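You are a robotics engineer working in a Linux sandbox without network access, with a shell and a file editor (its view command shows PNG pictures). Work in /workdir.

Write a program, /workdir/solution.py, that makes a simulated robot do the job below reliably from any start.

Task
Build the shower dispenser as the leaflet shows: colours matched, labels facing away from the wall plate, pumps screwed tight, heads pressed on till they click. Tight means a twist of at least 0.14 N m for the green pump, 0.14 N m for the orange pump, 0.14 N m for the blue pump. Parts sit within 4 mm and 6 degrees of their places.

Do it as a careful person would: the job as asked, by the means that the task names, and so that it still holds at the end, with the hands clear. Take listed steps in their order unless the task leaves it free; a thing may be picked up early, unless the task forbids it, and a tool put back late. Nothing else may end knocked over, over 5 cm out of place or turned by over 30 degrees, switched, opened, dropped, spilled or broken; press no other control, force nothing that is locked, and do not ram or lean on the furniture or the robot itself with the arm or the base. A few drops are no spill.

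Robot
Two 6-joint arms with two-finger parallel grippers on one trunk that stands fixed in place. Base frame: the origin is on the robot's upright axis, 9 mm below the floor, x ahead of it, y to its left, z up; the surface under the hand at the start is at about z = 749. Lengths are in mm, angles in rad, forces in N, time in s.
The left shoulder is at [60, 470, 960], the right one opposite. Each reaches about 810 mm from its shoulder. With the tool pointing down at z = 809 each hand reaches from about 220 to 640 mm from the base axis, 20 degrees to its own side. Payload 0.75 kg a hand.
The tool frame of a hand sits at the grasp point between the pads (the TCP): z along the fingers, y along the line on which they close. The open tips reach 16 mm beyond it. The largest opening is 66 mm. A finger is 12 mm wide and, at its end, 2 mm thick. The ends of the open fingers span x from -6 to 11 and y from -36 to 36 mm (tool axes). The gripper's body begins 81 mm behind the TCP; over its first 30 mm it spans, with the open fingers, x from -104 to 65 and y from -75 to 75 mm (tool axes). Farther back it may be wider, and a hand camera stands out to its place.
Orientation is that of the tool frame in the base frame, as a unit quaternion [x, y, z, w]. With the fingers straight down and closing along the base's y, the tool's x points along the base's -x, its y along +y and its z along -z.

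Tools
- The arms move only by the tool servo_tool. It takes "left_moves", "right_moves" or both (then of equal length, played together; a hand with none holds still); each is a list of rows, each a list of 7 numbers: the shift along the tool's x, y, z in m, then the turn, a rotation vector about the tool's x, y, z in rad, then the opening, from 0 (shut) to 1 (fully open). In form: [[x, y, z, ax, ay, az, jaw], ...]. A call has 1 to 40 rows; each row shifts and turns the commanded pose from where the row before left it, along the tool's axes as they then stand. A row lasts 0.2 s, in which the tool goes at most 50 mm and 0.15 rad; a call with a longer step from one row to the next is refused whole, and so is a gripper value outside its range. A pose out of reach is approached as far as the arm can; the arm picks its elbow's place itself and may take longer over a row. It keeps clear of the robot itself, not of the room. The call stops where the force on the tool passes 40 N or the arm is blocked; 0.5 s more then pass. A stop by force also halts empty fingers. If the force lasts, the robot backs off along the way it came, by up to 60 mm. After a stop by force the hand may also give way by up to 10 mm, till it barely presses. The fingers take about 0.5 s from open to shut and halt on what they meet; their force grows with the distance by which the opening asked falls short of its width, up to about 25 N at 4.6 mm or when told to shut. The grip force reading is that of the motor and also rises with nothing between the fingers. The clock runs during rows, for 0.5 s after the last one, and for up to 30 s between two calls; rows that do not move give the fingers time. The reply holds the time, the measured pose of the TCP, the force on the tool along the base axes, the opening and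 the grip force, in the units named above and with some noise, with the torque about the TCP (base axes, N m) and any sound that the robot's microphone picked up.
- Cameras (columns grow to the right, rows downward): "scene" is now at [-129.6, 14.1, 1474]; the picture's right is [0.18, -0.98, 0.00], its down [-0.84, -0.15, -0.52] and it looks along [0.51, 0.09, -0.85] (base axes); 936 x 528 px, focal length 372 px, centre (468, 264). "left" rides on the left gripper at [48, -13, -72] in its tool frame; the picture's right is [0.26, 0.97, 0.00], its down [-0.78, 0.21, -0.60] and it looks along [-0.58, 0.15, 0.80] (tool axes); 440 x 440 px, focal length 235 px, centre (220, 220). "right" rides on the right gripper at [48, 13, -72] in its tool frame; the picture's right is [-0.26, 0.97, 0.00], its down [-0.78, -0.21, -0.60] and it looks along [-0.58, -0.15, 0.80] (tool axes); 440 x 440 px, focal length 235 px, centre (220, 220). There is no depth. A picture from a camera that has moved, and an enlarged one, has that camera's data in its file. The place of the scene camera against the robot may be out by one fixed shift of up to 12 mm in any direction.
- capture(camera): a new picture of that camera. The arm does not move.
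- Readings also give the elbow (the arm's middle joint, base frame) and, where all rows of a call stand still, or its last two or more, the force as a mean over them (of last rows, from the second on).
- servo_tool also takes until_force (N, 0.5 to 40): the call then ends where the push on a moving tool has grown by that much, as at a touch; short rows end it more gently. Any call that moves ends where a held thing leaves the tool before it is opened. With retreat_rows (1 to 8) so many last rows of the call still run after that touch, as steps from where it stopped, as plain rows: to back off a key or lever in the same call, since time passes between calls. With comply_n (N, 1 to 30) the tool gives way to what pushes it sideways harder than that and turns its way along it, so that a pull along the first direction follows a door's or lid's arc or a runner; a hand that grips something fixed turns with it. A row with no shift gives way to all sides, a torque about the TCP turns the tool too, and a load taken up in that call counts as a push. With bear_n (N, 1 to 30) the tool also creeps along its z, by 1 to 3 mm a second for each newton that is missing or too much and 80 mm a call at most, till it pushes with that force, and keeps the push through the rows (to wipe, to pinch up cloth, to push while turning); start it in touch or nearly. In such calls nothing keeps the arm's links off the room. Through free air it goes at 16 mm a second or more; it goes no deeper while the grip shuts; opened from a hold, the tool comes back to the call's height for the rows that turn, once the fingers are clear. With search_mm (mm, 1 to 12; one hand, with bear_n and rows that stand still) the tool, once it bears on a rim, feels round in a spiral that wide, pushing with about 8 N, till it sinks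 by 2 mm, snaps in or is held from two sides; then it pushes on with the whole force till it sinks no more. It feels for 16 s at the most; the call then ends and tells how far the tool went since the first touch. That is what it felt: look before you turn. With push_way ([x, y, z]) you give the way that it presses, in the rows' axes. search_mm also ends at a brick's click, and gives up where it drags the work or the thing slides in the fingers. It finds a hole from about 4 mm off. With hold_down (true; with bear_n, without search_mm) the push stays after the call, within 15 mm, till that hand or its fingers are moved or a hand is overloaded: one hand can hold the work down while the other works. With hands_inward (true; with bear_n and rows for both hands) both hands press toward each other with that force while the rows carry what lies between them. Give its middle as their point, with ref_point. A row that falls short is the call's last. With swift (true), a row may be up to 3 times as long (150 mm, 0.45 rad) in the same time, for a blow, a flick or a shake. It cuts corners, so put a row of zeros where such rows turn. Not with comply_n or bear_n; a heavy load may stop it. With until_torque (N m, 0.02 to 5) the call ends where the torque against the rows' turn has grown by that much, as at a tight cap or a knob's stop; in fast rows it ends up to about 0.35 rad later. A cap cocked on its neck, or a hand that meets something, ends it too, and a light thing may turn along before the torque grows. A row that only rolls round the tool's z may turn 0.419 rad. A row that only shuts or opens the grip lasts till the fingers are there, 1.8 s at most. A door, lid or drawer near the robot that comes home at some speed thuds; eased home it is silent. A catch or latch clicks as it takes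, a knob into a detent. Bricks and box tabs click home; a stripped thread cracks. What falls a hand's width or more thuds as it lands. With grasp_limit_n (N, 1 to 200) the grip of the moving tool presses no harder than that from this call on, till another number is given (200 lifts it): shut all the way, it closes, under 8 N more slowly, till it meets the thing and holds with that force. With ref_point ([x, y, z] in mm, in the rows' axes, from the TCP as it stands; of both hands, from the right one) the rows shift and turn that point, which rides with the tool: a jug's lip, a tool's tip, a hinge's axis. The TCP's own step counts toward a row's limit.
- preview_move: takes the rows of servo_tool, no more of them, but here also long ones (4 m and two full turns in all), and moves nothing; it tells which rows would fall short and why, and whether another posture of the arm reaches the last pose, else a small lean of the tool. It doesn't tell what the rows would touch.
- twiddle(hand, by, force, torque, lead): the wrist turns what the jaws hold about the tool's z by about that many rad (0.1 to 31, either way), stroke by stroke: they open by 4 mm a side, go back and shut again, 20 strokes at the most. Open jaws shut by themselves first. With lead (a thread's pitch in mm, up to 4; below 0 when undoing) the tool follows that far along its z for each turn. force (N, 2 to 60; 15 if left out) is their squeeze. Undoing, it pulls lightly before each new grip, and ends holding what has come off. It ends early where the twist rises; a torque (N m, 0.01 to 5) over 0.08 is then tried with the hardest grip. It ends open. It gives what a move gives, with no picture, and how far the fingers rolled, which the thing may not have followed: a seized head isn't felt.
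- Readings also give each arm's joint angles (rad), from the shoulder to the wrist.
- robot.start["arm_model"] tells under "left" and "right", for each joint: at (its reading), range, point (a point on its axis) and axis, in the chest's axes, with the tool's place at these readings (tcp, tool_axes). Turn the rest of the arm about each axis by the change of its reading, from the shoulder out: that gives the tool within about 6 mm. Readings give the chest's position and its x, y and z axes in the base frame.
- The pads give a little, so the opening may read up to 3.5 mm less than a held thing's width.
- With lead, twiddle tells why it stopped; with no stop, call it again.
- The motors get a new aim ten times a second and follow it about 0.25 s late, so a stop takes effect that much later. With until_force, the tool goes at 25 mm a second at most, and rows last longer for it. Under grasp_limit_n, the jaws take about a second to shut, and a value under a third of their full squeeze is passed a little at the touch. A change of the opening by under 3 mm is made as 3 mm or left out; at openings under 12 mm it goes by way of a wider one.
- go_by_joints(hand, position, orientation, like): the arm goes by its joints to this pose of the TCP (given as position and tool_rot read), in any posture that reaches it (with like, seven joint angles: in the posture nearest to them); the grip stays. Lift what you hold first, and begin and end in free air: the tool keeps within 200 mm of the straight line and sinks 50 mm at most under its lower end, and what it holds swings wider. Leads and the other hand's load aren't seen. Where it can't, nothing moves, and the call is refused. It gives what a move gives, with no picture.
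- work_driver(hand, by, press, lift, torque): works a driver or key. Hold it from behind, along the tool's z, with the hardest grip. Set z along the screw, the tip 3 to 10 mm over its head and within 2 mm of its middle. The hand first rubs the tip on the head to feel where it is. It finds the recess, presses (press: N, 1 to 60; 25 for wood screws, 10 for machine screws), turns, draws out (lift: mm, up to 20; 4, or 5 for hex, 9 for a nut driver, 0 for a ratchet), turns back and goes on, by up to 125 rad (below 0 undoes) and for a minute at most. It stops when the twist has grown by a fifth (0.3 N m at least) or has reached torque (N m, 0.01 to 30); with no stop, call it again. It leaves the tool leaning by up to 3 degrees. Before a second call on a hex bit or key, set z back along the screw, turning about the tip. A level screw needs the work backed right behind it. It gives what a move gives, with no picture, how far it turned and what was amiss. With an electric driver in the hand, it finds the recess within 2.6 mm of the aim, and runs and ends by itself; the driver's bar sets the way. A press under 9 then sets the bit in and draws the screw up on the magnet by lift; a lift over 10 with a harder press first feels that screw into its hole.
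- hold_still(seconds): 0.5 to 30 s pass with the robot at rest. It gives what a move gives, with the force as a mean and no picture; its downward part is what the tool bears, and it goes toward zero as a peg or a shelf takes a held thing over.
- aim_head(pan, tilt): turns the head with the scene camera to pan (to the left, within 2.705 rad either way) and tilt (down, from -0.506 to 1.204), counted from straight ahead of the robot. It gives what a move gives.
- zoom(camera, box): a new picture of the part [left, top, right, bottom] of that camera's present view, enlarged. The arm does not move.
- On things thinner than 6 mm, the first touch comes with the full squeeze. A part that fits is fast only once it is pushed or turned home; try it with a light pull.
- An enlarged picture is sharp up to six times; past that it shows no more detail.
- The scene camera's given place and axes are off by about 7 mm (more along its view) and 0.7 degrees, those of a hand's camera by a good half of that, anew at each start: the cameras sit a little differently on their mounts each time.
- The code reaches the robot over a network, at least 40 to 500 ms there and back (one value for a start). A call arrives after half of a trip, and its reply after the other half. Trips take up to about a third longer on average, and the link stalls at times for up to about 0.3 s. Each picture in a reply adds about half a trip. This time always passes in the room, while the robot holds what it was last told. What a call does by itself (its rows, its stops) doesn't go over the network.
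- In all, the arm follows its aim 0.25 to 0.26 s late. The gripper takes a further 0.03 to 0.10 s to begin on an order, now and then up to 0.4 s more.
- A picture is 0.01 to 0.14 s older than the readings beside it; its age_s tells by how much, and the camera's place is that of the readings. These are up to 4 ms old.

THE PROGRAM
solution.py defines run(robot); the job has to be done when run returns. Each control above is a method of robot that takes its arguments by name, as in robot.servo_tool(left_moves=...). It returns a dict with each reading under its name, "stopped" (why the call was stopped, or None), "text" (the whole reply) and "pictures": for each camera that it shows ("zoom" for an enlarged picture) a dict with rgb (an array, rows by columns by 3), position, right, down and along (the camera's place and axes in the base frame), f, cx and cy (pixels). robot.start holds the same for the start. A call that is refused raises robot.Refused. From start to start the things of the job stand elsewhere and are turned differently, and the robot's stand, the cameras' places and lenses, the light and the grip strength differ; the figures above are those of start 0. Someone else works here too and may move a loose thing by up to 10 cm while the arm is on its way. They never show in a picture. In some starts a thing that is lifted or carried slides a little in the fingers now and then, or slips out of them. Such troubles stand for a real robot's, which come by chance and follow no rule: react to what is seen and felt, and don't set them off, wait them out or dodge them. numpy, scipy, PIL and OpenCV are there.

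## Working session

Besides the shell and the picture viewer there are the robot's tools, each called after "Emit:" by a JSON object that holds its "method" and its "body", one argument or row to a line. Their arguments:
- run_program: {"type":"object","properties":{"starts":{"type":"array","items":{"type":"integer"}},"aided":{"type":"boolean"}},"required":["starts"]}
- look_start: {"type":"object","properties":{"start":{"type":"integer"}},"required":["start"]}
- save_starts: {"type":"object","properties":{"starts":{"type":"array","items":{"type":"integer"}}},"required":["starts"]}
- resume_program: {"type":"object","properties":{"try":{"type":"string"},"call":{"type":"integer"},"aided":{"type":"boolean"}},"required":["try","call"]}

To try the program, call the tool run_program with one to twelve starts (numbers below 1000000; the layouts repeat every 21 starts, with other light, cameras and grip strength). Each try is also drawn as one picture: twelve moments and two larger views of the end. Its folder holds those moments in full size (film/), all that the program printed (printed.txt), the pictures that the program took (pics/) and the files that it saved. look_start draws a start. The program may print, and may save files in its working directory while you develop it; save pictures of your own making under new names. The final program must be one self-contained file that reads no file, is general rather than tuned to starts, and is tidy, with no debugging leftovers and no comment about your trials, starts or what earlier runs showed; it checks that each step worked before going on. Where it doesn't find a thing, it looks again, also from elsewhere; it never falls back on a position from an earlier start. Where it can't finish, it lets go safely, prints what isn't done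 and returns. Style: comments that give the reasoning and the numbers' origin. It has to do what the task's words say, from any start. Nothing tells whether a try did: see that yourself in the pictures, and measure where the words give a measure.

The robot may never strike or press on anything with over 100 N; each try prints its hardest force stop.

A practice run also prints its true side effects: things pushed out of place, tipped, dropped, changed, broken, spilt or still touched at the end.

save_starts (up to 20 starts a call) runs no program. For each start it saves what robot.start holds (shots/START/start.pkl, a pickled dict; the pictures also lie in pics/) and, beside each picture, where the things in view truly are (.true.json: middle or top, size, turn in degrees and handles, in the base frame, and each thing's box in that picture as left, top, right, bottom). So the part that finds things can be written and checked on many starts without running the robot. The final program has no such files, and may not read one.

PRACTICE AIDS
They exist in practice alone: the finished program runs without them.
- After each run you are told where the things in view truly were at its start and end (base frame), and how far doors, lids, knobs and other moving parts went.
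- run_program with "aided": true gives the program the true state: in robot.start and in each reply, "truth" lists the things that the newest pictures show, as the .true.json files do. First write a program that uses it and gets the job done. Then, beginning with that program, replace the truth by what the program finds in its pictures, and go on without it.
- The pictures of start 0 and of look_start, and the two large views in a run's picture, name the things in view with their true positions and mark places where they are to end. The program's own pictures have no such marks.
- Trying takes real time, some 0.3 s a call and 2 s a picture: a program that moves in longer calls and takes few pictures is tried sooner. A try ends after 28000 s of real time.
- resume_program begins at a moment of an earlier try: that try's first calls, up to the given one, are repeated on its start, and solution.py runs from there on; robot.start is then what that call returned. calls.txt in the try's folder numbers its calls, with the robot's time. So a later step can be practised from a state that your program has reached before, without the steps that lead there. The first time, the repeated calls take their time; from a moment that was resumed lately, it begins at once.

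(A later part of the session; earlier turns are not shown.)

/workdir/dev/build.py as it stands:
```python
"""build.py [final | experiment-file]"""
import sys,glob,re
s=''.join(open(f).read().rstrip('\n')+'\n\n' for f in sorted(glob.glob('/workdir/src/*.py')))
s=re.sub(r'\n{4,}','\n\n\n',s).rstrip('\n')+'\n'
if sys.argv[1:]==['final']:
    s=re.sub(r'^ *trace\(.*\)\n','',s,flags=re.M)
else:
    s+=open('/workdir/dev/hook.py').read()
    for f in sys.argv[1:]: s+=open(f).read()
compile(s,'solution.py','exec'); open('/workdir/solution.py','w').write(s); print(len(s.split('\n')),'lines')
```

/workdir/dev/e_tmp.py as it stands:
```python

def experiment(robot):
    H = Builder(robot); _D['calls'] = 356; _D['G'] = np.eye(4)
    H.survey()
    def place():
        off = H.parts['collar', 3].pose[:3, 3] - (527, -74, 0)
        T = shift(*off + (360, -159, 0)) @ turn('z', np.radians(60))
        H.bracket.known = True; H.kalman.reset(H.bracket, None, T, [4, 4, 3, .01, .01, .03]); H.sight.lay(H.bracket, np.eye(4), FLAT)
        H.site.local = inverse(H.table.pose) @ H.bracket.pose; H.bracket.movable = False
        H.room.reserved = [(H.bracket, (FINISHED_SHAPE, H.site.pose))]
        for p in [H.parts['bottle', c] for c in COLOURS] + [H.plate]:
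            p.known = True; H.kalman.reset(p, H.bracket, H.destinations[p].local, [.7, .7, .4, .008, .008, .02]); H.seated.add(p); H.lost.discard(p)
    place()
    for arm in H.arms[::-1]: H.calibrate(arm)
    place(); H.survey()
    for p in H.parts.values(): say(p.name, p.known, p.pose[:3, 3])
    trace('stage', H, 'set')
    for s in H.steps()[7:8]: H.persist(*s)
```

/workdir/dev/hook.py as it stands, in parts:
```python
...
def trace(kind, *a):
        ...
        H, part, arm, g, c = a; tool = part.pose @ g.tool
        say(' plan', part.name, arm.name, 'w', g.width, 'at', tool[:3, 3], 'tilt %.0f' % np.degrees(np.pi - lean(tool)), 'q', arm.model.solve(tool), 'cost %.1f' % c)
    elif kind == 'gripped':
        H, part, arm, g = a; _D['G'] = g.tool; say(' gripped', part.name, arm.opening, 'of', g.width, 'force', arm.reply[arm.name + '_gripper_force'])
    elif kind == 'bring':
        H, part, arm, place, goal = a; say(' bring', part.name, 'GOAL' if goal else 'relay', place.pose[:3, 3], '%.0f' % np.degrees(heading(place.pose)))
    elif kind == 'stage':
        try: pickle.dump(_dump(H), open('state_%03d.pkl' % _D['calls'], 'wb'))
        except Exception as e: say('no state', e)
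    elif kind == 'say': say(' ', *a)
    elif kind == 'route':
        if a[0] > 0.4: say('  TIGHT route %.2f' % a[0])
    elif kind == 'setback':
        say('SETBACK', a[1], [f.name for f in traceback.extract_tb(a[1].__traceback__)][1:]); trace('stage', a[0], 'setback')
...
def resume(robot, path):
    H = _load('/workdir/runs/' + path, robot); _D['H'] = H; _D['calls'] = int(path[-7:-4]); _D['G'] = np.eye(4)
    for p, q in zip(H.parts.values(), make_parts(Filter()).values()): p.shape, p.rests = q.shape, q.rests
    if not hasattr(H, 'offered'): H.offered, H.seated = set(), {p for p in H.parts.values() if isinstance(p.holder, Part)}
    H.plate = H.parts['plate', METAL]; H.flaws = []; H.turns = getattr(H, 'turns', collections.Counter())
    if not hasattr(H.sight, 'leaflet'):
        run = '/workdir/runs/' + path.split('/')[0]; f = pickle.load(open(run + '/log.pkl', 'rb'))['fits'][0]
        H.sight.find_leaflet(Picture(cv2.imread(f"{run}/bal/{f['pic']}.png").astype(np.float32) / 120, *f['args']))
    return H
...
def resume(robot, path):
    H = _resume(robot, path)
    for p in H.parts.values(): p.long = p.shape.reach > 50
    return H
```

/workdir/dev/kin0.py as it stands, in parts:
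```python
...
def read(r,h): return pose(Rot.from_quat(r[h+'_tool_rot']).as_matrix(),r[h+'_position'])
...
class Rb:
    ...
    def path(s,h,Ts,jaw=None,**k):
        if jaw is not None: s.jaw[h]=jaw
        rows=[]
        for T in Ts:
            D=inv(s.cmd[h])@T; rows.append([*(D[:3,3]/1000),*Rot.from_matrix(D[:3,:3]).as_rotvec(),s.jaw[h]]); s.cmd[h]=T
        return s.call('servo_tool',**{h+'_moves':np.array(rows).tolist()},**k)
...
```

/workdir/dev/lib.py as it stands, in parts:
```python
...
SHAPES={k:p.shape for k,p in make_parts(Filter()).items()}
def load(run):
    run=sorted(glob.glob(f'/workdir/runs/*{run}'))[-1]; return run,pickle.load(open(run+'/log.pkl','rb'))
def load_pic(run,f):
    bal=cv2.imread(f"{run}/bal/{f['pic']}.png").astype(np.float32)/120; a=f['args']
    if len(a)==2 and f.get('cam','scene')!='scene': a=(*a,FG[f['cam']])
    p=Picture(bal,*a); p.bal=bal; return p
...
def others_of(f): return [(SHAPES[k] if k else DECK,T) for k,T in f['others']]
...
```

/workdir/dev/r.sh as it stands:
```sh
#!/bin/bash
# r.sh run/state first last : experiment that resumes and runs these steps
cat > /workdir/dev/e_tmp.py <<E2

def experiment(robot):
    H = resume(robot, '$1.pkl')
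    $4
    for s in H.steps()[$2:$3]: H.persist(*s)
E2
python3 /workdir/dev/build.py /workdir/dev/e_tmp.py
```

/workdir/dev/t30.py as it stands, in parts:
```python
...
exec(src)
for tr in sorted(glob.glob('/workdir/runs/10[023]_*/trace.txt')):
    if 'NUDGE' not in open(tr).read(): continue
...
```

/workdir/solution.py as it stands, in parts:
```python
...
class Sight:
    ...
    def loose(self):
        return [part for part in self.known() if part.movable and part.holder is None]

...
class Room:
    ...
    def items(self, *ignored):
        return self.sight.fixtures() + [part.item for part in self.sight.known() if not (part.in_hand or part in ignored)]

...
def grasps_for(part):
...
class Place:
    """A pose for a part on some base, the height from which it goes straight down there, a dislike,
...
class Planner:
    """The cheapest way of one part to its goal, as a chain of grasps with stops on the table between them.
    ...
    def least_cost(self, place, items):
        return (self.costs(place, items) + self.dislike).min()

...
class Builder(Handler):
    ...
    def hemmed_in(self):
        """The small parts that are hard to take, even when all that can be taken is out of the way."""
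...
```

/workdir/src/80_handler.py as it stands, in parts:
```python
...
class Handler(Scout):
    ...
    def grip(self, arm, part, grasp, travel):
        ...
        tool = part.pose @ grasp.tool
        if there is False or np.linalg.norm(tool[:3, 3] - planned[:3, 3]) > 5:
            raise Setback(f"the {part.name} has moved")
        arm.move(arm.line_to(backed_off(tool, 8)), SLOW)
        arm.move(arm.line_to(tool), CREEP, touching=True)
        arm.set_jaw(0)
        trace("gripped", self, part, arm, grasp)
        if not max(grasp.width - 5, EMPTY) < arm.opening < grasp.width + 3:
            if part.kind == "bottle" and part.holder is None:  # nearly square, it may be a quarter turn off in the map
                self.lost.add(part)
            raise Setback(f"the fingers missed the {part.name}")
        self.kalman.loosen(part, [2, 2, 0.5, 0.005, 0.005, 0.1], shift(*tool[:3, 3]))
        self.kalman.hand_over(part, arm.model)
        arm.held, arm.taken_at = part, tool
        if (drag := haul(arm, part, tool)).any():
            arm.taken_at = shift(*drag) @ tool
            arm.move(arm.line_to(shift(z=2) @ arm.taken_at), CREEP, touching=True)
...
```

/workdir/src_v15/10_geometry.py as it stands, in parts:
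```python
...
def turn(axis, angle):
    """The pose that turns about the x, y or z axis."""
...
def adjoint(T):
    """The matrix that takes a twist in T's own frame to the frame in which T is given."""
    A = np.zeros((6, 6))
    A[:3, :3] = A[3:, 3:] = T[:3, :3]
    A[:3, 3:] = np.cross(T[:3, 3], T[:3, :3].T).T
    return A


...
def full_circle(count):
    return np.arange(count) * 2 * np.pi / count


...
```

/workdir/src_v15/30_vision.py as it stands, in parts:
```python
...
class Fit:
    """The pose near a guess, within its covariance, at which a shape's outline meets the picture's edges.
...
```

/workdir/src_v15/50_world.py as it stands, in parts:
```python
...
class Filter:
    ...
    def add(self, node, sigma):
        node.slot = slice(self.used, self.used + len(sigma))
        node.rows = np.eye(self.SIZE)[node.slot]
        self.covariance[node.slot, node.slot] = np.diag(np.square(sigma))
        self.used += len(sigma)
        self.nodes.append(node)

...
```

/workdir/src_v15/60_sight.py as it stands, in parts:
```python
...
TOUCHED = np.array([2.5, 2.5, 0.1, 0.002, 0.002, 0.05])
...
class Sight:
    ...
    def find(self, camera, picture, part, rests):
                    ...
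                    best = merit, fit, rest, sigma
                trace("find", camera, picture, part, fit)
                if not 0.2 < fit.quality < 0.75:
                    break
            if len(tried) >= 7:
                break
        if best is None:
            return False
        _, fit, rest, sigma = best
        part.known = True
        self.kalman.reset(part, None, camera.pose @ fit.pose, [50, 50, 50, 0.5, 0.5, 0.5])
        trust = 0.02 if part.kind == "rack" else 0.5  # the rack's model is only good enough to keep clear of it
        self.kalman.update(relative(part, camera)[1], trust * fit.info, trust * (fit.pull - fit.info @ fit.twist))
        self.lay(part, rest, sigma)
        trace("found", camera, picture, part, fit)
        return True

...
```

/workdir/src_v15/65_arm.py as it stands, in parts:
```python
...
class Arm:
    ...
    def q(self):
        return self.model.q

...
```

Emit:
{"method": "resume_program", "body": {
  "try": "111_start279",
  "call": 356
}}

```text
start 279: the program ran to its end; ended at 756 s after 11 calls; force stops 1, the hardest at 52 N; side effects: none; picture: runs/112_start279/film.png
truly, at the start (base frame, mm): dispenser bracket middle [432.0, -138.0, 776.0], turned 84.0 degrees; shampoo bottle middle [619.0, 394.0, 814.0], turned 81.0 degrees; green collar middle [396.0, 253.0, 746.0], turned -141.0 degrees; conditioner bottle middle [300.0, 318.0, 814.0], turned -113.0 degrees; orange collar middle [571.0, 150.0, 746.0], turned 139.0 degrees; body wash bottle middle [539.0, 53.0, 814.0], turned 176.0 degrees; blue collar middle [527.0, -74.0, 746.0], turned 174.0 degrees; neck plate middle [292.0, 74.0, 749.0], turned 85.0 degrees; green pump middle [344.0, -174.0, 753.0], turned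 137.0 degrees; green pump head middle [385.0, -324.0, 750.0], turned 13.0 degrees; orange pump middle [459.0, -463.0, 753.0], turned -47.0 degrees; orange pump head middle [407.0, -461.0, 750.0], turned 91.0 degrees; blue pump middle [633.0, -337.0, 753.0], turned 157.0 degrees; blue pump head middle [383.0, 68.0, 750.0], turned 95.0 degrees
truly, at the end (base frame, mm): dispenser bracket middle [360.0, -159.0, 776.0], turned 60.0 degrees; shampoo bottle middle [325.0, -225.0, 818.0], turned 60.0 degrees; green collar middle [559.0, -330.0, 746.0], turned -75.0 degrees; conditioner bottle middle [362.0, -161.0, 818.0], turned 60.0 degrees; orange collar middle [571.0, 150.0, 746.0], turned 139.0 degrees; body wash bottle middle [399.0, -94.0, 818.0], turned 60.0 degrees; blue collar middle [527.0, -74.0, 746.0], turned 174.0 degrees; neck plate middle [362.0, -160.0, 856.0], turned 60.0 degrees; green pump middle [305.0, -477.0, 753.0], turned -18.0 degrees; green pump head middle [385.0, -324.0, 750.0], turned 13.0 degrees; orange pump middle [459.0, -463.0, 753.0], turned -47.0 degrees; orange pump head middle [407.0, -461.0, 750.0], turned 91.0 degrees; blue pump middle [634.0, -334.0, 753.0], turned 90.0 degrees; blue pump head middle [383.0, 68.0, 750.0], turned 95.0 degrees
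 1879, in travel
    arm.hurry(self.room.route(arm, limited(q)))
    ~~~~~~~~~^^^^^^^^^^^^^^^^^^^^^^^^^^^^^^^^^^
  File "solution.py", line 1455, in hurry
    self.move(waypoints, np.interp(bend, (0.5, 1.3), (SLOW, SLOW if self.wary else FAST)) * (0.5 if heavy else 1))
    ~~~~~~~~~^^^^^^^^^^^^^^^^^^^^^^^^^^^^^^^^^^^^^^^^^^^^^^^^^^^^^^^^^^^^^^^^^^^^^^^^^^^^^^^^^^^^^^^^^^^^^^^^^^^^^
  File "solution.py", line 1445, in move
    raise Setback(f"the {self.name} arm was stopped: {stopped}")
<run_path>.Setback: the right arm was stopped: stopped in row 18 (right hand): the force on the tool passed its limit at 52 N (the readings are from after the stop); the commanded pose is now the measured one
```

```bash
cd /workdir && head -12 runs/112_start279/trace.txt | cut -c1-330; sed -n 1,164p src/65_arm.py
```

```text
364   731   look s +ra:0.82 +gpu:0.81 +opu:0.77 +bpu:0.83 +gco:0.83 +oco:0.85 +ghe:0.84 +ohe:0.74 +bhe:0.88 LOST ['gbo', 'obo', 'bbo', 'br', 'pl', 'bco']
365   756    < servo_tool stopped in row 18 (right hand): the force on the tool passed its limit at 52 N (the readings are from after the stop); the commanded pose is now the measured one ['stopped in row 18 (right hand): the force on the tool passed its limit at 52 N (the readings are from after the stop); the commanded pose is
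365   756     mv r   [ 671. -474.  764.] miss [  -1.2 -128.1  143.1] [-203 -362  151  -21  323   56] F [-2 -1  2] op 65.7
365   756 Traceback (most recent call last):
  File "solution.py", line 2955, in run
    try: (globals().get('experiment') or _run)(robot)
         ~~~~~~~~~~~~~~~~~~~~~~~~~~~~~~~~~~~~~^^^^^^^
  File "solution.py", line 2988, in experiment
    for arm in H.arms[::-1]: H.calibrate(arm)
                             ~~~~~~~~~~~^^^^^
  File "solution.py", line 1923, in calibrate
    self.travel(arm, facing(arm, waist, radius, height, tilt, swing, roll))

# ---------------------------------------------------------------------------------------------
# Moving an arm
# ---------------------------------------------------------------------------------------------

# A joint stops short of its aim by its friction, and sags under the arm's weight. These figures (rad,
# and rad per N m of weight_torques) were fitted to the readings of moves in free air.
FRICTION = np.array([2.0, 3.9, 3.0, 2.5, 2.8, 2.3]) / 1000
LOAD_FRICTION = np.array([0, 1.45, 1.0, 0, 0, 0]) / 1000
SAG = np.array([0, 2.75, 2.0, 10, 7, 0]) / 1000
STIFFNESS = np.array([43, 265, 227, 10, 37, 10])  # N m per rad
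ROW_SHIFT, ROW_TURN, MOST_ROWS = 49.0, 0.147, 40  # just within servo_tool's limits
FAST, SLOW, CREEP = 44.0, 14.0, 6.0               # mm per row
EMPTY = 1.2                                       # the thinnest thing to be gripped, the wall plate, reads 3 mm


class Setback(Exception):
    """A step went wrong in a way that a fresh look and another try may mend."""


def spaced(side, waypoints, pace):
    """Joint angles along straight lines between waypoints, pace mm of tool travel apart, easing in and out."""
    rows = [0.0]
    for a, b in zip(waypoints, waypoints[1:]):
        middle = (a + b) / 2
        rate = to_twist(inverse(chain(side, middle)[2]) @ chain(side, middle + (b - a) / 100)[2]) * 100
        turning = max(np.linalg.norm(rate[3:]), abs(b - a).max())
        rows.append(rows[-1] + 1e-6 + max(np.linalg.norm(rate[:3]), 320 * turning) / pace)
    count = int(rows[-1] + 2)
    steps = np.minimum(np.minimum(np.arange(count), np.arange(count)[::-1]) + 1, 3)
    marks = np.cumsum(steps) / steps.sum() * rows[-1]
    return np.array([np.interp(marks, rows, column) for column in np.array(waypoints).T]).T


class Arm:
    """Turns wanted joint readings into servo_tool rows, and keeps the arm's model up to date."""

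    def __init__(self, robot, kalman, name):
        self.robot, self.name, self.side = robot, name, 1 if name == "right" else -1
        self.reply, self.jaw = robot.start, FULL_OPENING
        self.held = self.taken_at = None  # the part in the fingers, and the tool's pose when it was lifted
        self.wary = False  # whether it has run into something that the map did not show
        self.model = ArmModel(kalman, self.side, self._angles())
        self.way, self.aim = np.zeros(6), self.q  # which way each joint last turned, and what it was told
        data = robot.capture(camera=name)["pictures"][name]
        mount = inverse(chain(self.side, self.q)[2]) @ camera_pose(data)
        self.camera = Camera(kalman, name, data, mount, [2.5, 2.5, 3.5, 0.006, 0.006, 0.006], self.model)

    @property
    def q(self):
        return self.model.q

    @property
    def opening(self):
        return self.reply[self.name + "_opening"]

    @property
    def twist(self):
        """The torque (N m) that the hand exerts clockwise about its fingers."""
        return -chain(self.side, self.q)[2][:3, 2] @ self.reply[self.name + "_wrist_torque"]

    def _angles(self):
        """The joint readings, which are rounded to 1 mrad, sharpened by the finer reading of the position."""
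        q = np.delete(self.reply[self.name + "_joint angles"], 2)
        points, axes, tool = chain(self.side, q)
        miss = self.reply[self.name + "_position"] - tool[:3, 3]
        return q + 0.7 * np.linalg.pinv(np.cross(axes, tool[:3, 3] - points).T) @ miss

    def _aim_for(self, q, push=0.0):
        """What to tell the joints so that they come to q, there pushing down with this force."""
        torques = weight_torques(self.side, q)
        points, axes, tool = chain(self.side, q)
        pushing = -push * np.cross(axes, tool[:3, 3] - points)[:, 2] / 1000
        way = np.clip(pushing / 0.5, -1, 1) if push else self.way
        return q + way * (FRICTION + LOAD_FRICTION * abs(torques - pushing)) - SAG * torques + pushing / STIFFNESS

    def take_reply(self, reply, touching=False):
        """Takes in the readings. Rows are steps from an aim that cannot be read; in free air the readings tell it."""
        self.reply = reply
        self.model.moved_to(self._angles())
        self.camera.opening = self.opening
        if reply["stopped"]:
            self.aim = self.q
        elif not touching:
            self.aim = self._aim_for(self.q)

    def _send(self, rows, **options):
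        try:
            return self.robot.servo_tool(**{self.name + "_moves": rows}, **options)
        except self.robot.Refused as refusal:
            self.take_reply(self.robot.hold_still(seconds=0.5))
            raise Setback(f"the {self.name} arm refused a move: {refusal}") from refusal

    def play(self, path, touching=False, pushes=0.0, **options):
        """Runs through these joint angles, a row each. Returns why the robot stopped, if it did."""
        rows, last = [], self.q
        for q, push in zip(path, np.broadcast_to(pushes, len(path))):
            moved = abs(q - last) > 5e-4
            self.way, last = np.where(moved, np.sign(q - last), self.way), np.where(moved, q, last)
            aim = self._aim_for(q, push)
            step = to_twist(inverse(chain(self.side, self.aim)[2]) @ chain(self.side, aim)[2])
            count = int(max(np.linalg.norm(step[:3]) / ROW_SHIFT, np.linalg.norm(step[3:]) / ROW_TURN)) + 1
            tools = [chain(self.side, between)[2] for between in np.linspace(self.aim, aim, count + 1)]
            for a, b in zip(tools, tools[1:]):
                step = to_twist(inverse(a) @ b)
                rows.append(np.r_[step[:3] / 1000, step[3:], self.jaw / FULL_OPENING].tolist())
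            self.aim = aim
        for first in range(0, len(rows), MOST_ROWS):
            reply = self._send(rows[first:first + MOST_ROWS], **options)
            if reply["stopped"]:
                break
        trace("play", self, path[-1], reply, touching)
        self.take_reply(reply, touching)
        return reply["stopped"]

    def move(self, waypoints, pace, touching=False):
        """Goes through these joint angles; any stop on the way is a setback."""
        if stopped := self.play(spaced(self.side, [self.q, *waypoints], pace), touching):
            self.wary = True
            raise Setback(f"the {self.name} arm was stopped: {stopped}")
        if self.held and self.opening < EMPTY:
            raise Setback(f"the {self.held.name} has left the fingers")

    def hurry(self, waypoints):
        """Moves as fast as the stop on force allows, which takes the joints' drag for a push on the tool,
        the more so with the elbow stretched or the heavy bracket in hand. That stop comes late, so a wary
        arm goes slowly."""
        bend = min(q[2] for q in [self.q, *waypoints])
        heavy = self.held and self.held.kind == "bracket"
        self.move(waypoints, np.interp(bend, (0.5, 1.3), (SLOW, SLOW if self.wary else FAST)) * (0.5 if heavy else 1))

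    def line_to(self, tool):
        """Waypoints, 15 mm apart, on the straight line to a true pose of the tool."""
        start = self.model.pose
        twist = to_twist(inverse(start) @ tool)
        shares = np.linspace(0, 1, int(np.linalg.norm(twist[:3]) / 15) + 2)[1:]
        return [limited(self.model.solve(start @ from_twist(share * twist))) for share in shares]

    def nearest(self, tool, point, wrist_only=False):
        """Joint angles that bring a point of the tool, and less exactly its attitude, to a pose close by.

        A big joint that turns back lands a millimetre off, so small corrections are left to the wrist.
        The change is bounded, since the linear reckoning fails with the elbow stretched.
        """
        now, rows = self.model.locate()
        weigh = np.diag([1, 1, 0.4, 60, 60, 80]) @ adjoint(shift(*-carry(now, point)) @ now)
        effect, miss = weigh @ rows[:, self.model.slot][:, ArmModel.OFFSET], weigh @ to_twist(inverse(now) @ tool)
        options = []
        for used in itertools.product((0, not wrist_only), repeat=3):
            change = np.linalg.lstsq(effect * (*used, 1, 1, 1), miss, rcond=1e-4)[0]
            change = limited(self.q + change / max(abs(change).max() / 0.2, 1)) - self.q
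            doubt = (change * self.way < -5e-4) * (0.6, 1.2, 1.2, 0.2, 0.2, 0)
            options.append((np.linalg.norm(np.r_[effect @ change - miss, doubt]), self.q + change))
        return min(options, key=by_cost)[1]

    def stir(self, q, radius):
        """Swings the fingertips twice round a small circle with the wrist, while the arm aims at q."""
        angles = np.arange(15) * np.pi / 3
        swing = radius / HAND * np.interp(angles, angles[[0, 2, -2, -1]], (0.3, 1, 1, 0))
        path = np.tile(q, (len(angles), 1))
        path[:, 3:5] += np.c_[swing * np.cos(angles) / max(np.sin(q[4]), 0.4), swing * np.sin(angles)]
        if stopped := self.play(path, touching=True):
            raise Setback(f"the {self.name} arm was stopped: {stopped}")
```

```bash
cd /workdir && sed -i "s/H.parts\['collar', 3\].pose\[:3, 3\] - (527, -74, 0)/H.parts['collar', 2].pose[:3, 3] - (571, 150, 0); assert H.parts['collar', 2].known/" dev/e_tmp.py && grep -n "off =" dev/e_tmp.py && python3 dev/build.py dev/e_tmp.py
```

```text
6:        off = H.parts['collar', 2].pose[:3, 3] - (571, 150, 0); assert H.parts['collar', 2].known
2993 lines
```

Emit:
{"method": "resume_program", "body": {
  "try": "111_start279",
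  "call": 356
}}

```text
start 279: the program ran to its end; ended at 1018 s after 116 calls; force stops 0; side effects: none; picture: runs/113_start279/film.png
truly, at the start (base frame, mm): dispenser bracket middle [432.0, -138.0, 776.0], turned 84.0 degrees; shampoo bottle middle [619.0, 394.0, 814.0], turned 81.0 degrees; green collar middle [396.0, 253.0, 746.0], turned -141.0 degrees; conditioner bottle middle [300.0, 318.0, 814.0], turned -113.0 degrees; orange collar middle [571.0, 150.0, 746.0], turned 139.0 degrees; body wash bottle middle [539.0, 53.0, 814.0], turned 176.0 degrees; blue collar middle [527.0, -74.0, 746.0], turned 174.0 degrees; neck plate middle [292.0, 74.0, 749.0], turned 85.0 degrees; green pump middle [344.0, -174.0, 753.0], turned 137.0 degrees; green pump head middle [385.0, -324.0, 750.0], turned 13.0 degrees; orange pump middle [459.0, -463.0, 753.0], turned -47.0 degrees; orange pump head middle [407.0, -461.0, 750.0], turned 91.0 degrees; blue pump middle [633.0, -337.0, 753.0], turned 157.0 degrees; blue pump head middle [383.0, 68.0, 750.0], turned 95.0 degrees
truly, at the end (base frame, mm): dispenser bracket middle [360.0, -159.0, 776.0], turned 60.0 degrees; shampoo bottle middle [324.0, -226.0, 818.0], turned 60.0 degrees; green collar middle [324.0, -226.0, 869.0], turned 74.0 degrees; conditioner bottle middle [362.0, -161.0, 818.0], turned 60.0 degrees; orange collar middle [571.0, 150.0, 746.0], turned 139.0 degrees; body wash bottle middle [399.0, -94.0, 818.0], turned 60.0 degrees; blue collar middle [527.0, -74.0, 746.0], turned 174.0 degrees; neck plate middle [362.0, -161.0, 856.0], turned 60.0 degrees; green pump middle [305.0, -477.0, 753.0], turned -18.0 degrees; green pump head middle [385.0, -324.0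, 750.0], turned 13.0 degrees; orange pump middle [459.0, -463.0, 753.0], turned -47.0 degrees; orange pump head middle [407.0, -461.0, 750.0], turned 91.0 degrees; blue pump middle [388.0, 6.0, 753.0], turned -71.0 degrees; blue pump head middle [383.0, 68.0, 750.0], turned 95.0 degrees
```

```bash
cd /workdir && awk '/STAGE set /{f=1} f' runs/113_start279/trace.txt | grep -vE "mv [lr]  " | cut -c1-165 | head -48
```

```text
392   811 STAGE set cpu 24 mem ['388', '388']
392   811   NUDGE green collar [ 561.2 -330.2] [  42.7 -159.4    0. ] blue pump [ 3.5 -2.   9.1]
392   811  plan blue pump right w 34 at [ 681.  -352.8  757.1] tilt 22 q [0.2 1.  1.  0.1 0.8 0.5] cost 1.0
394   848   look r bpu:0.74 bpu:0.74
394   848  plan blue pump right w 34 at [ 680.8 -352.8  757.4] tilt 22 q [0.2 1.  1.  0.1 0.7 0.5] cost 0.7
397   857   look r bpu:0.79
399   860     mv r T [ 678. -348.  765.] miss [0.1 0.6 2.9] [ 2 -8  7 -5 -5  2] F [-20  -4   7] op 46.7
400   861  gripped blue pump 31.9 of 34 force 29.8
402   863   look r bpu:0.82 in hand [ 0.2  0.5 -2.  -0.3 -4.   0.2]
402   863  bring blue pump relay [ 350.  -385.   751.5] -75
405   885   look r bpu:0.52 bpu:0.53 in hand [ 0.1  0.5 -1.7 -0.2 -3.   0.5]
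406   885   look r gpu:0.75 opu:0.64 bpu:0.49 bpu:0.44 in hand [-0.   0.5 -1.1 -0.2 -2.5  0.6]
409   891     mv r T [ 361. -388.  765.] miss [ 0.8  0.4 -0.2] [-2  2 -4  4  1 -4] F [-4 -2  5] op 31.9
412   894   look r gpu:0.76 opu:0.63 ohe:0.75 bpu:0.49 bpu:0.49
412   894  plan blue pump right w 34 at [ 360.8 -391.4  759.1] tilt 35 q [ 0.   0.6  1.9  0.4  1.1 -2.2] cost 1.4
414   903   look r gbo:0.74 obo:0.63 bbo:0.57 br:0.69 pl:0.26 pl:0.26 gpu:0.56!15 ghe:0.84 bpu:0.80 bpu:0.80 LOST ['pl']
414   903  plan blue pump right w 34 at [ 360.1 -393.5  758.8] tilt 35 q [ 0.   0.6  1.9  0.4  1.1 -2.2] cost 0.6
417   908   look r bpu:0.79
419   911     mv r T [ 358. -393.  762.] miss [ 0.4 -0.4  1.6] [ 2 -5 -1 -6  3  1] F [ 5 -2 10] op 46.4
420   913  gripped blue pump 31.5 of 34 force 29.5
422   914   look r gbo:0.78 obo:0.59 br:0.58 gpu:0.66 bpu:0.89 in hand [-0.7  0.6 -1.3  0.   1.3 -0.1]
422   914  bring blue pump GOAL [ 600.8 -353.   836.4] -58
425   933   look r bpu:0.75 bpu:0.76 in hand [ 0.1  0.5 -1.6 -0.2 -3.  -0.4]
426   933   look r br:0.65 opu:0.65 bpu:0.75 bpu:0.77 gco:0.77 bco:0.82 in hand [ 0.4  0.5 -1.  -0.3 -3.  -0.5]
429   938     mv r T [ 604. -348.  861.] miss [ 1.3 -1.3 -1.3] [-1  6 -6 -6  0  1] F [14  6  6] op 31.5
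430   945     mv r T [ 645. -506.  861.] miss [ 0.3 -0.1 -1.7] [-2  0  5  4 -9  1] F [-23  -2   0] op 31.5
431   946  bring blue pump relay [350.    0.  751.2] 180
434   962   look r bpu:0.86 in hand [ 0.6  0.6 -1.3 -0.2 -7.8 -0.4]
435   962   look r bpu:0.87 bhe:0.84 in hand [ 0.7  0.5 -1.3 -0.2 -7.9 -0.4]
438   967     mv r T [336.  12. 768.] miss [0.2 0.5 2. ] [ 1 -2 -2 -1  4 -6] F [ -4 -13   8] op 31.5
441   971   look r bco:0.81 bhe:0.83 bpu:0.80
443   977   look r gco:0.79
444   977  plan green collar right w 37 at [ 602.8 -484.6  751.3] tilt 10 q [-0.1  0.9  1.1  0.2  1.1  1.4] cost 0.5
446   981   look r +gco:0.73 opu:0.76 gco:0.79 gco:0.80
446   981  plan green collar right w 37 at [ 602.8 -484.5  751.5] tilt 10 q [-0.1  0.9  1.1  0.2  1.1  1.4] cost 0.4
449   985   look r gco:0.64
451   988     mv r T [ 601. -483.  757.] miss [ 0.1 -1.2  0.5] [ 0  3 -8 -6 10  4] F [-18   1   5] op 50.2
452   990  gripped green collar 36.9 of 37 force 29.6
454   992   look r gco:0.84 in hand [-1.   0.5  0.   0.2  0.  -0.3]
454   992  bring green collar GOAL [ 325.2 -224.7  858.1] 75
456   999   look r obo:0.77 bbo:0.78 pl:0.75 bpu:0.81 gco:0.95!14 ghe:0.82 bhe:0.84 gbo:0.79 gbo:0.79 in hand [ 1.2  0.3 -5.3  0.1 -3.1 -0.3]
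457   999   look s obo:0.81 bbo:0.81 br:0.70 pl:0.83 gbo:0.57 gco:1.03
460  1004   look r obo:0.82 bbo:0.80 pl:0.81 bpu:0.81 gco:0.93 ghe:0.77 bhe:0.82 gbo:0.72 gbo:0.72 in hand [ 1.4  0.3 -6.   0.1 -2.3 -0.4]
461  1004   look s obo:0.79 bbo:0.80 br:0.76 pl:0.83 gbo:0.68 gco:1.06
462  1004   look r gbo:0.66 obo:0.80 pl:0.85 gco:0.95 ghe:0.71 in hand [ 1.3  0.3 -6.   0.1 -1.8 -0.4]
465  1011     mv r T [ 328. -219.  906.] miss [ 0.6 -0.2  0.4] [-1  3 -5 -1  7  1] F [2 2 5] op 35.3
466  1011   look r gco:1.06 in hand [-0.6  0.3 -5.1  0.1  5.3 -0.4]
466  1011   FEED green collar [ 0.2 -0.1 -5.8] 6.4 depth 4.5 0 elbow 1.82
```

```bash
cd /workdir && rm -rf runs/11[1-3]_*/{bal,pics,film,log.pkl}; cat > dev/t31.py <<'E'
import sys; sys.path.insert(0,'/workdir/dev')
import glob
src=''.join(open(f).read() for f in sorted(glob.glob('/workdir/src/*.py')))+open('/workdir/dev/hook.py').read()
exec(src)
out=[]
for tr in sorted(glob.glob('/workdir/runs/10[023]_*/trace.txt')):
    n=[l.split()[0] for l in open(tr) if 'STAGE put the neck plate on' in l]
    if not n: continue
    H=resume(None,tr[len('/workdir/runs/'):].replace('trace.txt','state_%03d.pkl'%int(n[0])))
    fixed=H.room.items(*H.sight.loose())
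    c=[Planner(H.room,p,None,grasps_for(p)).least_cost(Place(p,np.eye(4)),fixed) for p in H.sight.loose() if p.kind=='collar']
    out.append('%s:%.1f%s'%(tr[23:26],max(c),[p.name for p in H.hemmed_in()] or ''))
print(*out)
E
python3 dev/t31.py; python3 dev/build.py final; awk 'length>125' solution.py; grep -n "def choose_push" -A36 solution.py | cut -d- -f2-
```

```text
212:0.8 222:0.4 223:1.6 224:0.3 225:1.4 226:0.2 227:0.2 228:1.7 229:0.8['blue head'] 230:0.3 241:0.3 242:0.1 243:0.4 244:1.7 245:0.4 246:1.4 247:0.2 248:0.1 249:2.0 250:1.7 251:0.3 252:0.3 253:0.5 254:0.5 255:0.4 256:1.1 257:0.3 259:0.5 260:0.3
2843 lines
2220:    def choose_push(self, part, pusher):
        """The stroke that leaves the part easiest to take, however it turns on the way: the place at which
        the pusher starts and the way that it goes, or None if no stroke helps."""
        taking, pushing = (Planner(self.room, thing, None, grasps_for(thing)) for thing in (part, pusher))
        items, table = self.room.items(part, pusher), self.table.pose
        middle, skin = carry(part.pose, part.anchor), carry(part.pose, part.shape.skin)
        spot, turns = shift(*(middle - table[:3, 3])[:2]), full_circle(1 if part.kind == "collar" else 7)

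        def hardship(way, angle):
            end = shift(*middle + way) @ turn("z", angle) @ shift(*-middle) @ part.pose
            return min(taking.least_cost(Place(self.table, inverse(table) @ end), items), 20)

        def starts(along):
            if pusher.kind == "pump":
                return [spot @ turn("z", a) @ turn("y", HOOK_LEAN) @ shift(z=-TUBE_END) for a in full_circle(12)]
            behind = ((skin - middle) @ along[:3, 0]).min() - PUSH_GAP - pusher.shape.corners[-1, 0]
            return [spot @ along @ shift(x=behind) @ turn("z", side) for side in full_circle(4)]

        best = hardship(0, 0), None
        for angle, length in grid(full_circle(24), np.arange(40, 270, 25)):
            along = turn("z", angle)
            ways = np.linspace(0, length, 6)[:, None] * along[:3, 0]
            if clearance(items, middle + ways[2:], 20) < 0 or self.sight.inside_rim(middle + ways[-1]) < 50:
                continue
            clear = [start for start in starts(along)
                     if clearance(items, carry(table @ start, pusher.shape.skin) + ways[:, None], 6).min() > 0]
            cost = length / 150 + np.mean([hardship(ways[-1], a) for a in turns]) if clear else np.inf
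            for start in clear if cost < best[0] else ():
                place = None
                for way in ways[::-1]:
                    place = Place(self.table, shift(*way) @ start, then=place)
                best = min(best, (cost + pushing.least_cost(place, items) / 4, (place, ways[-1])), key=by_cost)
        return best[1]

    def push_free(self, part):
        """Gets a part into the open with what reaches lower than the fingers: a bottle's flat side, or, once
        the bottles are built in, a pump's tube hooked into a collar. Returns whether it did."""
```

```bash
cd /workdir && n=$(grep "STAGE put the orange bottle in" runs/103_start251/trace.txt | awk '{printf "%03d",$1}'); echo $n; dev/r.sh 103_start251/state_$n 5 6 "H.kalman.reframe(H.parts['bottle',3], turn('z', np.pi/2))"
```

```text
176
2980 lines
```

```bash
cd /workdir && tail -6 solution.py
```

```text
    return H

def experiment(robot):
    H = resume(robot, '103_start251/state_176.pkl')
    H.kalman.reframe(H.parts['bottle',3], turn('z', np.pi/2))
    for s in H.steps()[5:6]: H.persist(*s)
```

Emit:
{"method": "resume_program", "body": {
  "try": "103_start251",
  "call": 176
}}

```text
start 251: the program ran to its end; ended at 414 s after 104 calls; force stops 0; side effects: none; picture: runs/114_start251/film.png
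truly, at the start (base frame, mm): dispenser bracket middle [605.0, -80.0, 776.0], turned 67.0 degrees; shampoo bottle middle [664.0, 295.0, 813.0], turned 15.0 degrees; green collar middle [398.0, -36.0, 745.0], turned 153.0 degrees; conditioner bottle middle [495.0, 134.0, 813.0], turned 8.0 degrees; orange collar middle [581.0, 284.0, 745.0], turned 36.0 degrees; body wash bottle middle [620.0, 125.0, 813.0], turned 75.0 degrees; blue collar middle [273.0, 389.0, 745.0], turned 68.0 degrees; neck plate middle [357.0, 149.0, 749.0], turned -115.0 degrees; green pump middle [465.0, -286.0, 752.0], turned -106.0 degrees; green pump head middle [443.0, -206.0, 750.0], turned -89.0 degrees; orange pump middle [473.0, -495.0, 753.0], turned 0.0 degrees; orange pump head middle [396.0, -387.0, 750.0], turned -75.0 degrees; blue pump middle [430.0, -148.0, 753.0], turned 2.0 degrees; blue pump head middle [551.0, -366.0, 750.0], turned 30.0 degrees
truly, at the end (base frame, mm): dispenser bracket middle [318.0, 141.0, 776.0], turned 90.0 degrees; shampoo bottle middle [319.0, 66.0, 817.0], turned 90.0 degrees; green collar middle [398.0, -36.0, 745.0], turned 153.0 degrees; conditioner bottle middle [320.0, 140.0, 817.0], turned 90.0 degrees; orange collar middle [581.0, 284.0, 745.0], turned 36.0 degrees; body wash bottle middle [320.0, 215.0, 817.0], turned 90.0 degrees; blue collar middle [273.0, 389.0, 745.0], turned 68.0 degrees; neck plate middle [507.0, 437.0, 749.0], turned -30.0 degrees; green pump middle [465.0, -286.0, 752.0], turned -106.0 degrees; green pump head middle [443.0, -206.0, 750.0], turned -89.0 degrees; orange pump middle [473.0, -495.0, 753.0], turned 0.0 degrees; orange pump head middle [396.0, -387.0, 750.0], turned -75.0 degrees; blue pump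 middle [430.0, -151.0, 752.0], turned -65.0 degrees; blue pump head middle [551.0, -366.0, 750.0], turned 30.0 degrees
Trying to put the blue bottle in: the fingers missed the blue bottle
Trying to put the blue bottle in: the fingers missed the blue bottle
```

```bash
cd /workdir && grep -vE "mv [lr] " runs/114_start251/trace.txt | cut -c1-150 | head -34; sed -n '/def _guesses/,/return sorted/p' src/60_sight.py; grep -n "def bottle_shape" -A12 src/20_shapes.py
```

```text
176     0  plan blue bottle left w 46 at [627.  124.4 840.9] tilt 30 q [ 0.6  0.9  0.9 -0.2  0.9  0.5] cost 1.3
178   281   look l bbo:0.44 bbo:0.47
178   281  plan blue bottle left w 46 at [623.7 125.4 841. ] tilt 30 q [ 0.6  0.9  0.9 -0.3  0.9  0.6] cost 1.3
182   285   look l bbo:0.52
185   289  gripped blue bottle 52.1 of 46 force 33.3
187   293 SETBACK the fingers missed the blue bottle ['fit_bottle', 'fit', 'bring', 'pick', 'grip']
187   293 STAGE setback cpu 1 mem ['132', '116']
194   299   look s gbo:0.84 obo:0.82 bbo:0.45 br:0.61 pl:0.79 gpu:0.80 opu:0.78 bpu:0.81 gco:0.86 oco:0.87 bco:0.84 ghe:0.86 ohe:0.86 bhe:0.87
200   299   look s gbo:0.84 obo:0.83 bbo:0.45 br:0.59 pl:0.80 gpu:0.82 opu:0.78 bpu:0.81 gco:0.86 oco:0.87 bco:0.85 ghe:0.85 ohe:0.86 bhe:0.87
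200   299   SEARCH blue bottle [623.8 123.8 751.3]
202   312   look l bbo:0.42!17
202   312  plan blue bottle left w 46 at [619.9 123.3 840.8] tilt 30 q [ 0.6  0.9  0.9 -0.2  0.8  0.3] cost 0.9
204   315   look l +bbo:0.57!18 bbo:0.49!14 bbo:0.50
204   315  plan blue bottle left w 46 at [623.3 124.  840.9] tilt 30 q [ 0.6  0.9  0.9 -0.2  0.9  0.5] cost 1.4
207   318   look l bbo:0.49
210   323  gripped blue bottle 51.2 of 46 force 32.5
212   327 SETBACK the fingers missed the blue bottle ['fit_bottle', 'fit', 'bring', 'pick', 'grip']
212   327 STAGE setback cpu 9 mem ['282', '190']
219   332   look s gbo:0.85 obo:0.83 bbo:0.33!12 bbo:0.27 br:0.62 pl:0.80 gpu:0.81 opu:0.80 bpu:0.80 gco:0.86 oco:0.87 bco:0.85 ghe:0.86 ohe:0.86 bhe:
225   332   look s gbo:0.85 obo:0.83 bbo:0.86 br:0.62 pl:0.79 gpu:0.81 opu:0.78 bpu:0.79 gco:0.86 oco:0.87 bco:0.84 ghe:0.86 ohe:0.86 bhe:0.87
225   332   SEARCH blue bottle [623.8 123.8 750.9]
227   345   look l bbo:0.81
227   345  plan blue bottle left w 52 at [626.3 122.  840.3] tilt 30 q [ 0.6  1.   0.8 -0.2  0.9  0.5] cost 1.5
229   350   look l +bbo:0.80!18 bbo:0.78 bbo:0.78
229   350  plan blue bottle left w 52 at [626.2 122.3 840.3] tilt 30 q [ 0.6  1.   0.8 -0.2  0.9  0.4] cost 1.2
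234   355   look l bbo:0.81
237   360  gripped blue bottle 50.8 of 52 force 33.1
239   361   look l bbo:0.66 bbo:0.69 in hand [-2.2  0.6 -0.2 -0.9 -0.  -2.4]
239   361  bring blue bottle relay [470.  330.  738.9] 180
241   368   look l bbo:0.88 in hand [-2.   0.2 -0.1 -0.  -0.1 -1.1]
242   368   look l bbo:0.88 pl:0.66 bco:0.66 in hand [-1.9  0.  -0.2  0.4 -0.1 -0.5]
248   377   look l pl:0.60 bco:0.70 bbo:0.78 bbo:0.79
248   377  plan blue bottle left w 46 at [471.1 329.6 839. ] tilt 0 q [0.3 0.5 1.7 0.  1.  0.3] cost 0.4
250   381   look l pl:0.62 oco:0.72 bbo:0.82
    def _guesses(self, camera, picture, part, rests):
        """For each patch, way of resting and heading: the best place of the part's outline, and its score."""
        view, guesses = inverse(camera.pose), []
        headings = {"collar": 24 if len(rests) > 1 else 1, "head": 24, "bottle": 24}.get(part.kind, 72)
        for patch, (low, high) in enumerate(self._patches(camera, picture, part)):
            middle = (low + high)[None] / 2
            spot = self.on_plane(camera, picture.rays(middle), rests[0][2, 3])
            scale = picture.focal / carry(view, spot)[0, 2]
            if scale < 0.7:  # with fewer pixels a mm, the small parts of one colour look alike
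                continue
            tolerance = (4 if part.shape.reach > 100 else 2.5) * scale
            half = np.minimum(0.35 * (high - low), 100 * scale) + 0.3 * min(part.shape.reach, 60) * scale
            shifts = grid(*(np.arange(-h, h, max(tolerance, h / 14)) for h in half))
            margin = 2 * part.shape.reach * scale
            field = EdgeField(picture, low - margin, high + margin, tolerance)
            for rest, angle in itertools.product(rests, full_circle(headings)):
                lying = self.table.pose @ turn("z", angle) @ rest
                anchor, height = carry(lying, part.anchor), carry(rest, part.anchor)[2]

                def placed(pixel):
                    return shift(*self.on_plane(camera, picture.rays(pixel), height)[0] - anchor) @ lying

                outline = Outline(picture, part.shape, view @ placed(middle))
                if len(outline) >= 10:
                    scores = field.score(outline, shifts[:, None]) / (outline.trust.sum() + 5)
                    guesses.append((scores.max(), patch, rest, placed(middle + shifts[scores.argmax()])))
        return sorted(guesses, key=lambda guess: -guess[0])
166:def bottle_shape(colour):
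167-    s = Shape(5)
168-    s.box((-26, -23, 0), (26, 23, SHOULDER), colour, rounding=4)
169-    s.drum(12, SHOULDER, MOUTH, colour, bore=8.1, rims=(False, True))
170-    s.box((-22.2, -23.1, 39), (22.2, -23, 106), WHITE)
171-    return s.finish()
172-
173-
174-def plate_shape():
175-    s = Shape(6)
176-    for (x0, x1), x in zip(((-108, -37), (-37, 37), (37, 108)), STATION.values()):
177-        s.box((x0, -27, PLATE_UNDERSIDE), (x1, 27, PLATE_TOP), METAL, hole=(x, 13.45), edges=False)
178-    for y in (-27, 24.5):
```

```bash
cd /workdir && python3 - <<'E'
import sys,re; sys.path.insert(0,'dev'); from sub import sub
sub('src/60_sight.py','''        _, fit, rest, sigma = best
        part.known = True
''','''        _, fit, rest, sigma = best
        if part.kind == "bottle" and rest is part.rests[0]:  # nearly square, it fits fairly well a quarter turn off
            quarters = [(fit.pose @ turn("z", a), adjoint(turn("z", -a))) for a in full_circle(4)[1:]]
            turned = [Fit(picture, part.shape, T, axes @ fit.covariance @ axes.T, others) for T, axes in quarters]
            fit = max(fit, *turned, key=lambda fit: fit.quality * (fit.seen > 50))
        part.known = True
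''')
sub('src/80_handler.py','''  # nearly square, it may be a quarter turn off in the map''','''  # its width shows that the map has it turned wrongly''')
E
cat > dev/t32.py <<'E'
from lib import *
run,D=load('114_start251'); seen=set()
for f in D['fits']:
    if f['part'][0]=='bottle' and f['seen']>80 and not f['held'] and f['quality']>.4 and (f['pic'],f['kind']) not in seen:
        seen.add((f['pic'],f['kind'])); pic=load_pic(run,f); q=[]
        for a in full_circle(4):
            A=adjoint(turn('z',-a)); q.append(Fit(pic,SHAPES[f['part']],f['pose']@turn('z',a),A@(f['cov']+np.diag(TOUCHED)**2)@A.T,others_of(f)).quality)
        print(f['pic'],f['kind'],f['cam'],'%.2f'%f['quality'],' '.join('%.2f'%x for x in q))
E
cd dev; python3 t32.py; cd ..; grep -n "self.covariance" src/30_vision.py | head -3;  dev/r.sh 103_start251/state_176 5 6 "H.kalman.reframe(H.parts['bottle',3], turn('z', np.pi/2))"
```

```text
178 follow left 0.44 0.47 0.20 0.47 0.73
182 follow left 0.52 0.48 0.14 0.53 0.80
194 follow scene 0.45 0.64 0.18 0.26 0.86
200 follow scene 0.45 0.65 0.17 0.25 0.86
202 follow left 0.42 0.58 0.11 0.61 0.76
202 found left 0.57 0.59 0.78 0.58 0.12
204 follow left 0.49 0.50 0.72 0.50 0.15
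207 follow left 0.49 0.54 0.78 0.49 0.13
219 found scene 0.86 0.86 0.67 0.17 0.26
225 follow scene 0.86 0.86 0.68 0.18 0.27
227 follow left 0.81 0.81 0.24 0.22 0.65
227 found left 0.80 0.81 0.24 0.22 0.65
229 follow left 0.78 0.78 0.46 0.21 0.45
234 follow left 0.81 0.82 0.51 0.14 0.49
248 follow left 0.78 0.80 0.50 0.25 0.37
250 follow left 0.82 0.82 0.29 0.82 0.26
253 follow left 0.83 0.83 0.35 0.85 0.41
216:        self.covariance = covariance + np.diag([1e-3] * 3 + [1e-7] * 3)
228:        return self.twist @ np.linalg.solve(self.covariance, self.twist)
241:        root, inverse_covariance = np.linalg.cholesky(self.covariance) * 1.3, np.linalg.inv(self.covariance)
2984 lines
```

Emit:
{"method": "resume_program", "body": {
  "try": "103_start251",
  "call": 176
}}

```text
start 251: the program ran to its end; ended at 349 s after 57 calls; force stops 0; side effects: none; picture: runs/115_start251/film.png
truly, at the start (base frame, mm): dispenser bracket middle [605.0, -80.0, 776.0], turned 67.0 degrees; shampoo bottle middle [664.0, 295.0, 813.0], turned 15.0 degrees; green collar middle [398.0, -36.0, 745.0], turned 153.0 degrees; conditioner bottle middle [495.0, 134.0, 813.0], turned 8.0 degrees; orange collar middle [581.0, 284.0, 745.0], turned 36.0 degrees; body wash bottle middle [620.0, 125.0, 813.0], turned 75.0 degrees; blue collar middle [273.0, 389.0, 745.0], turned 68.0 degrees; neck plate middle [357.0, 149.0, 749.0], turned -115.0 degrees; green pump middle [465.0, -286.0, 752.0], turned -106.0 degrees; green pump head middle [443.0, -206.0, 750.0], turned -89.0 degrees; orange pump middle [473.0, -495.0, 753.0], turned 0.0 degrees; orange pump head middle [396.0, -387.0, 750.0], turned -75.0 degrees; blue pump middle [430.0, -148.0, 753.0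], turned 2.0 degrees; blue pump head middle [551.0, -366.0, 750.0], turned 30.0 degrees
truly, at the end (base frame, mm): dispenser bracket middle [318.0, 141.0, 776.0], turned 90.0 degrees; shampoo bottle middle [319.0, 66.0, 817.0], turned 90.0 degrees; green collar middle [398.0, -36.0, 745.0], turned 153.0 degrees; conditioner bottle middle [320.0, 140.0, 817.0], turned 90.0 degrees; orange collar middle [581.0, 284.0, 745.0], turned 36.0 degrees; body wash bottle middle [321.0, 216.0, 817.0], turned 90.0 degrees; blue collar middle [273.0, 389.0, 745.0], turned 68.0 degrees; neck plate middle [507.0, 437.0, 749.0], turned -30.0 degrees; green pump middle [465.0, -286.0, 752.0], turned -106.0 degrees; green pump head middle [443.0, -206.0, 750.0], turned -89.0 degrees; orange pump middle [473.0, -495.0, 753.0], turned 0.0 degrees; orange pump head middle [396.0, -387.0, 750.0], turned -75.0 degrees; blue pump middle [430.0, -151.0, 752.0], turned -65.0 degrees; blue pump head middle [551.0, -366.0, 750.0], turned 30.0 degrees
```

```bash
cd /workdir && rm -rf runs/11[45]_*/{bal,pics,film,log.pkl}; cp -r src src_v17; python3 dev/build.py final && cp solution.py dev/final_v17.py && awk 'length>125' solution.py | wc -l; grep -nE "trace\(\"|pickle|open\(|imwrite|truth|debug" solution.py; python3 -c "import solution"
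```

```text
2847 lines
0
```

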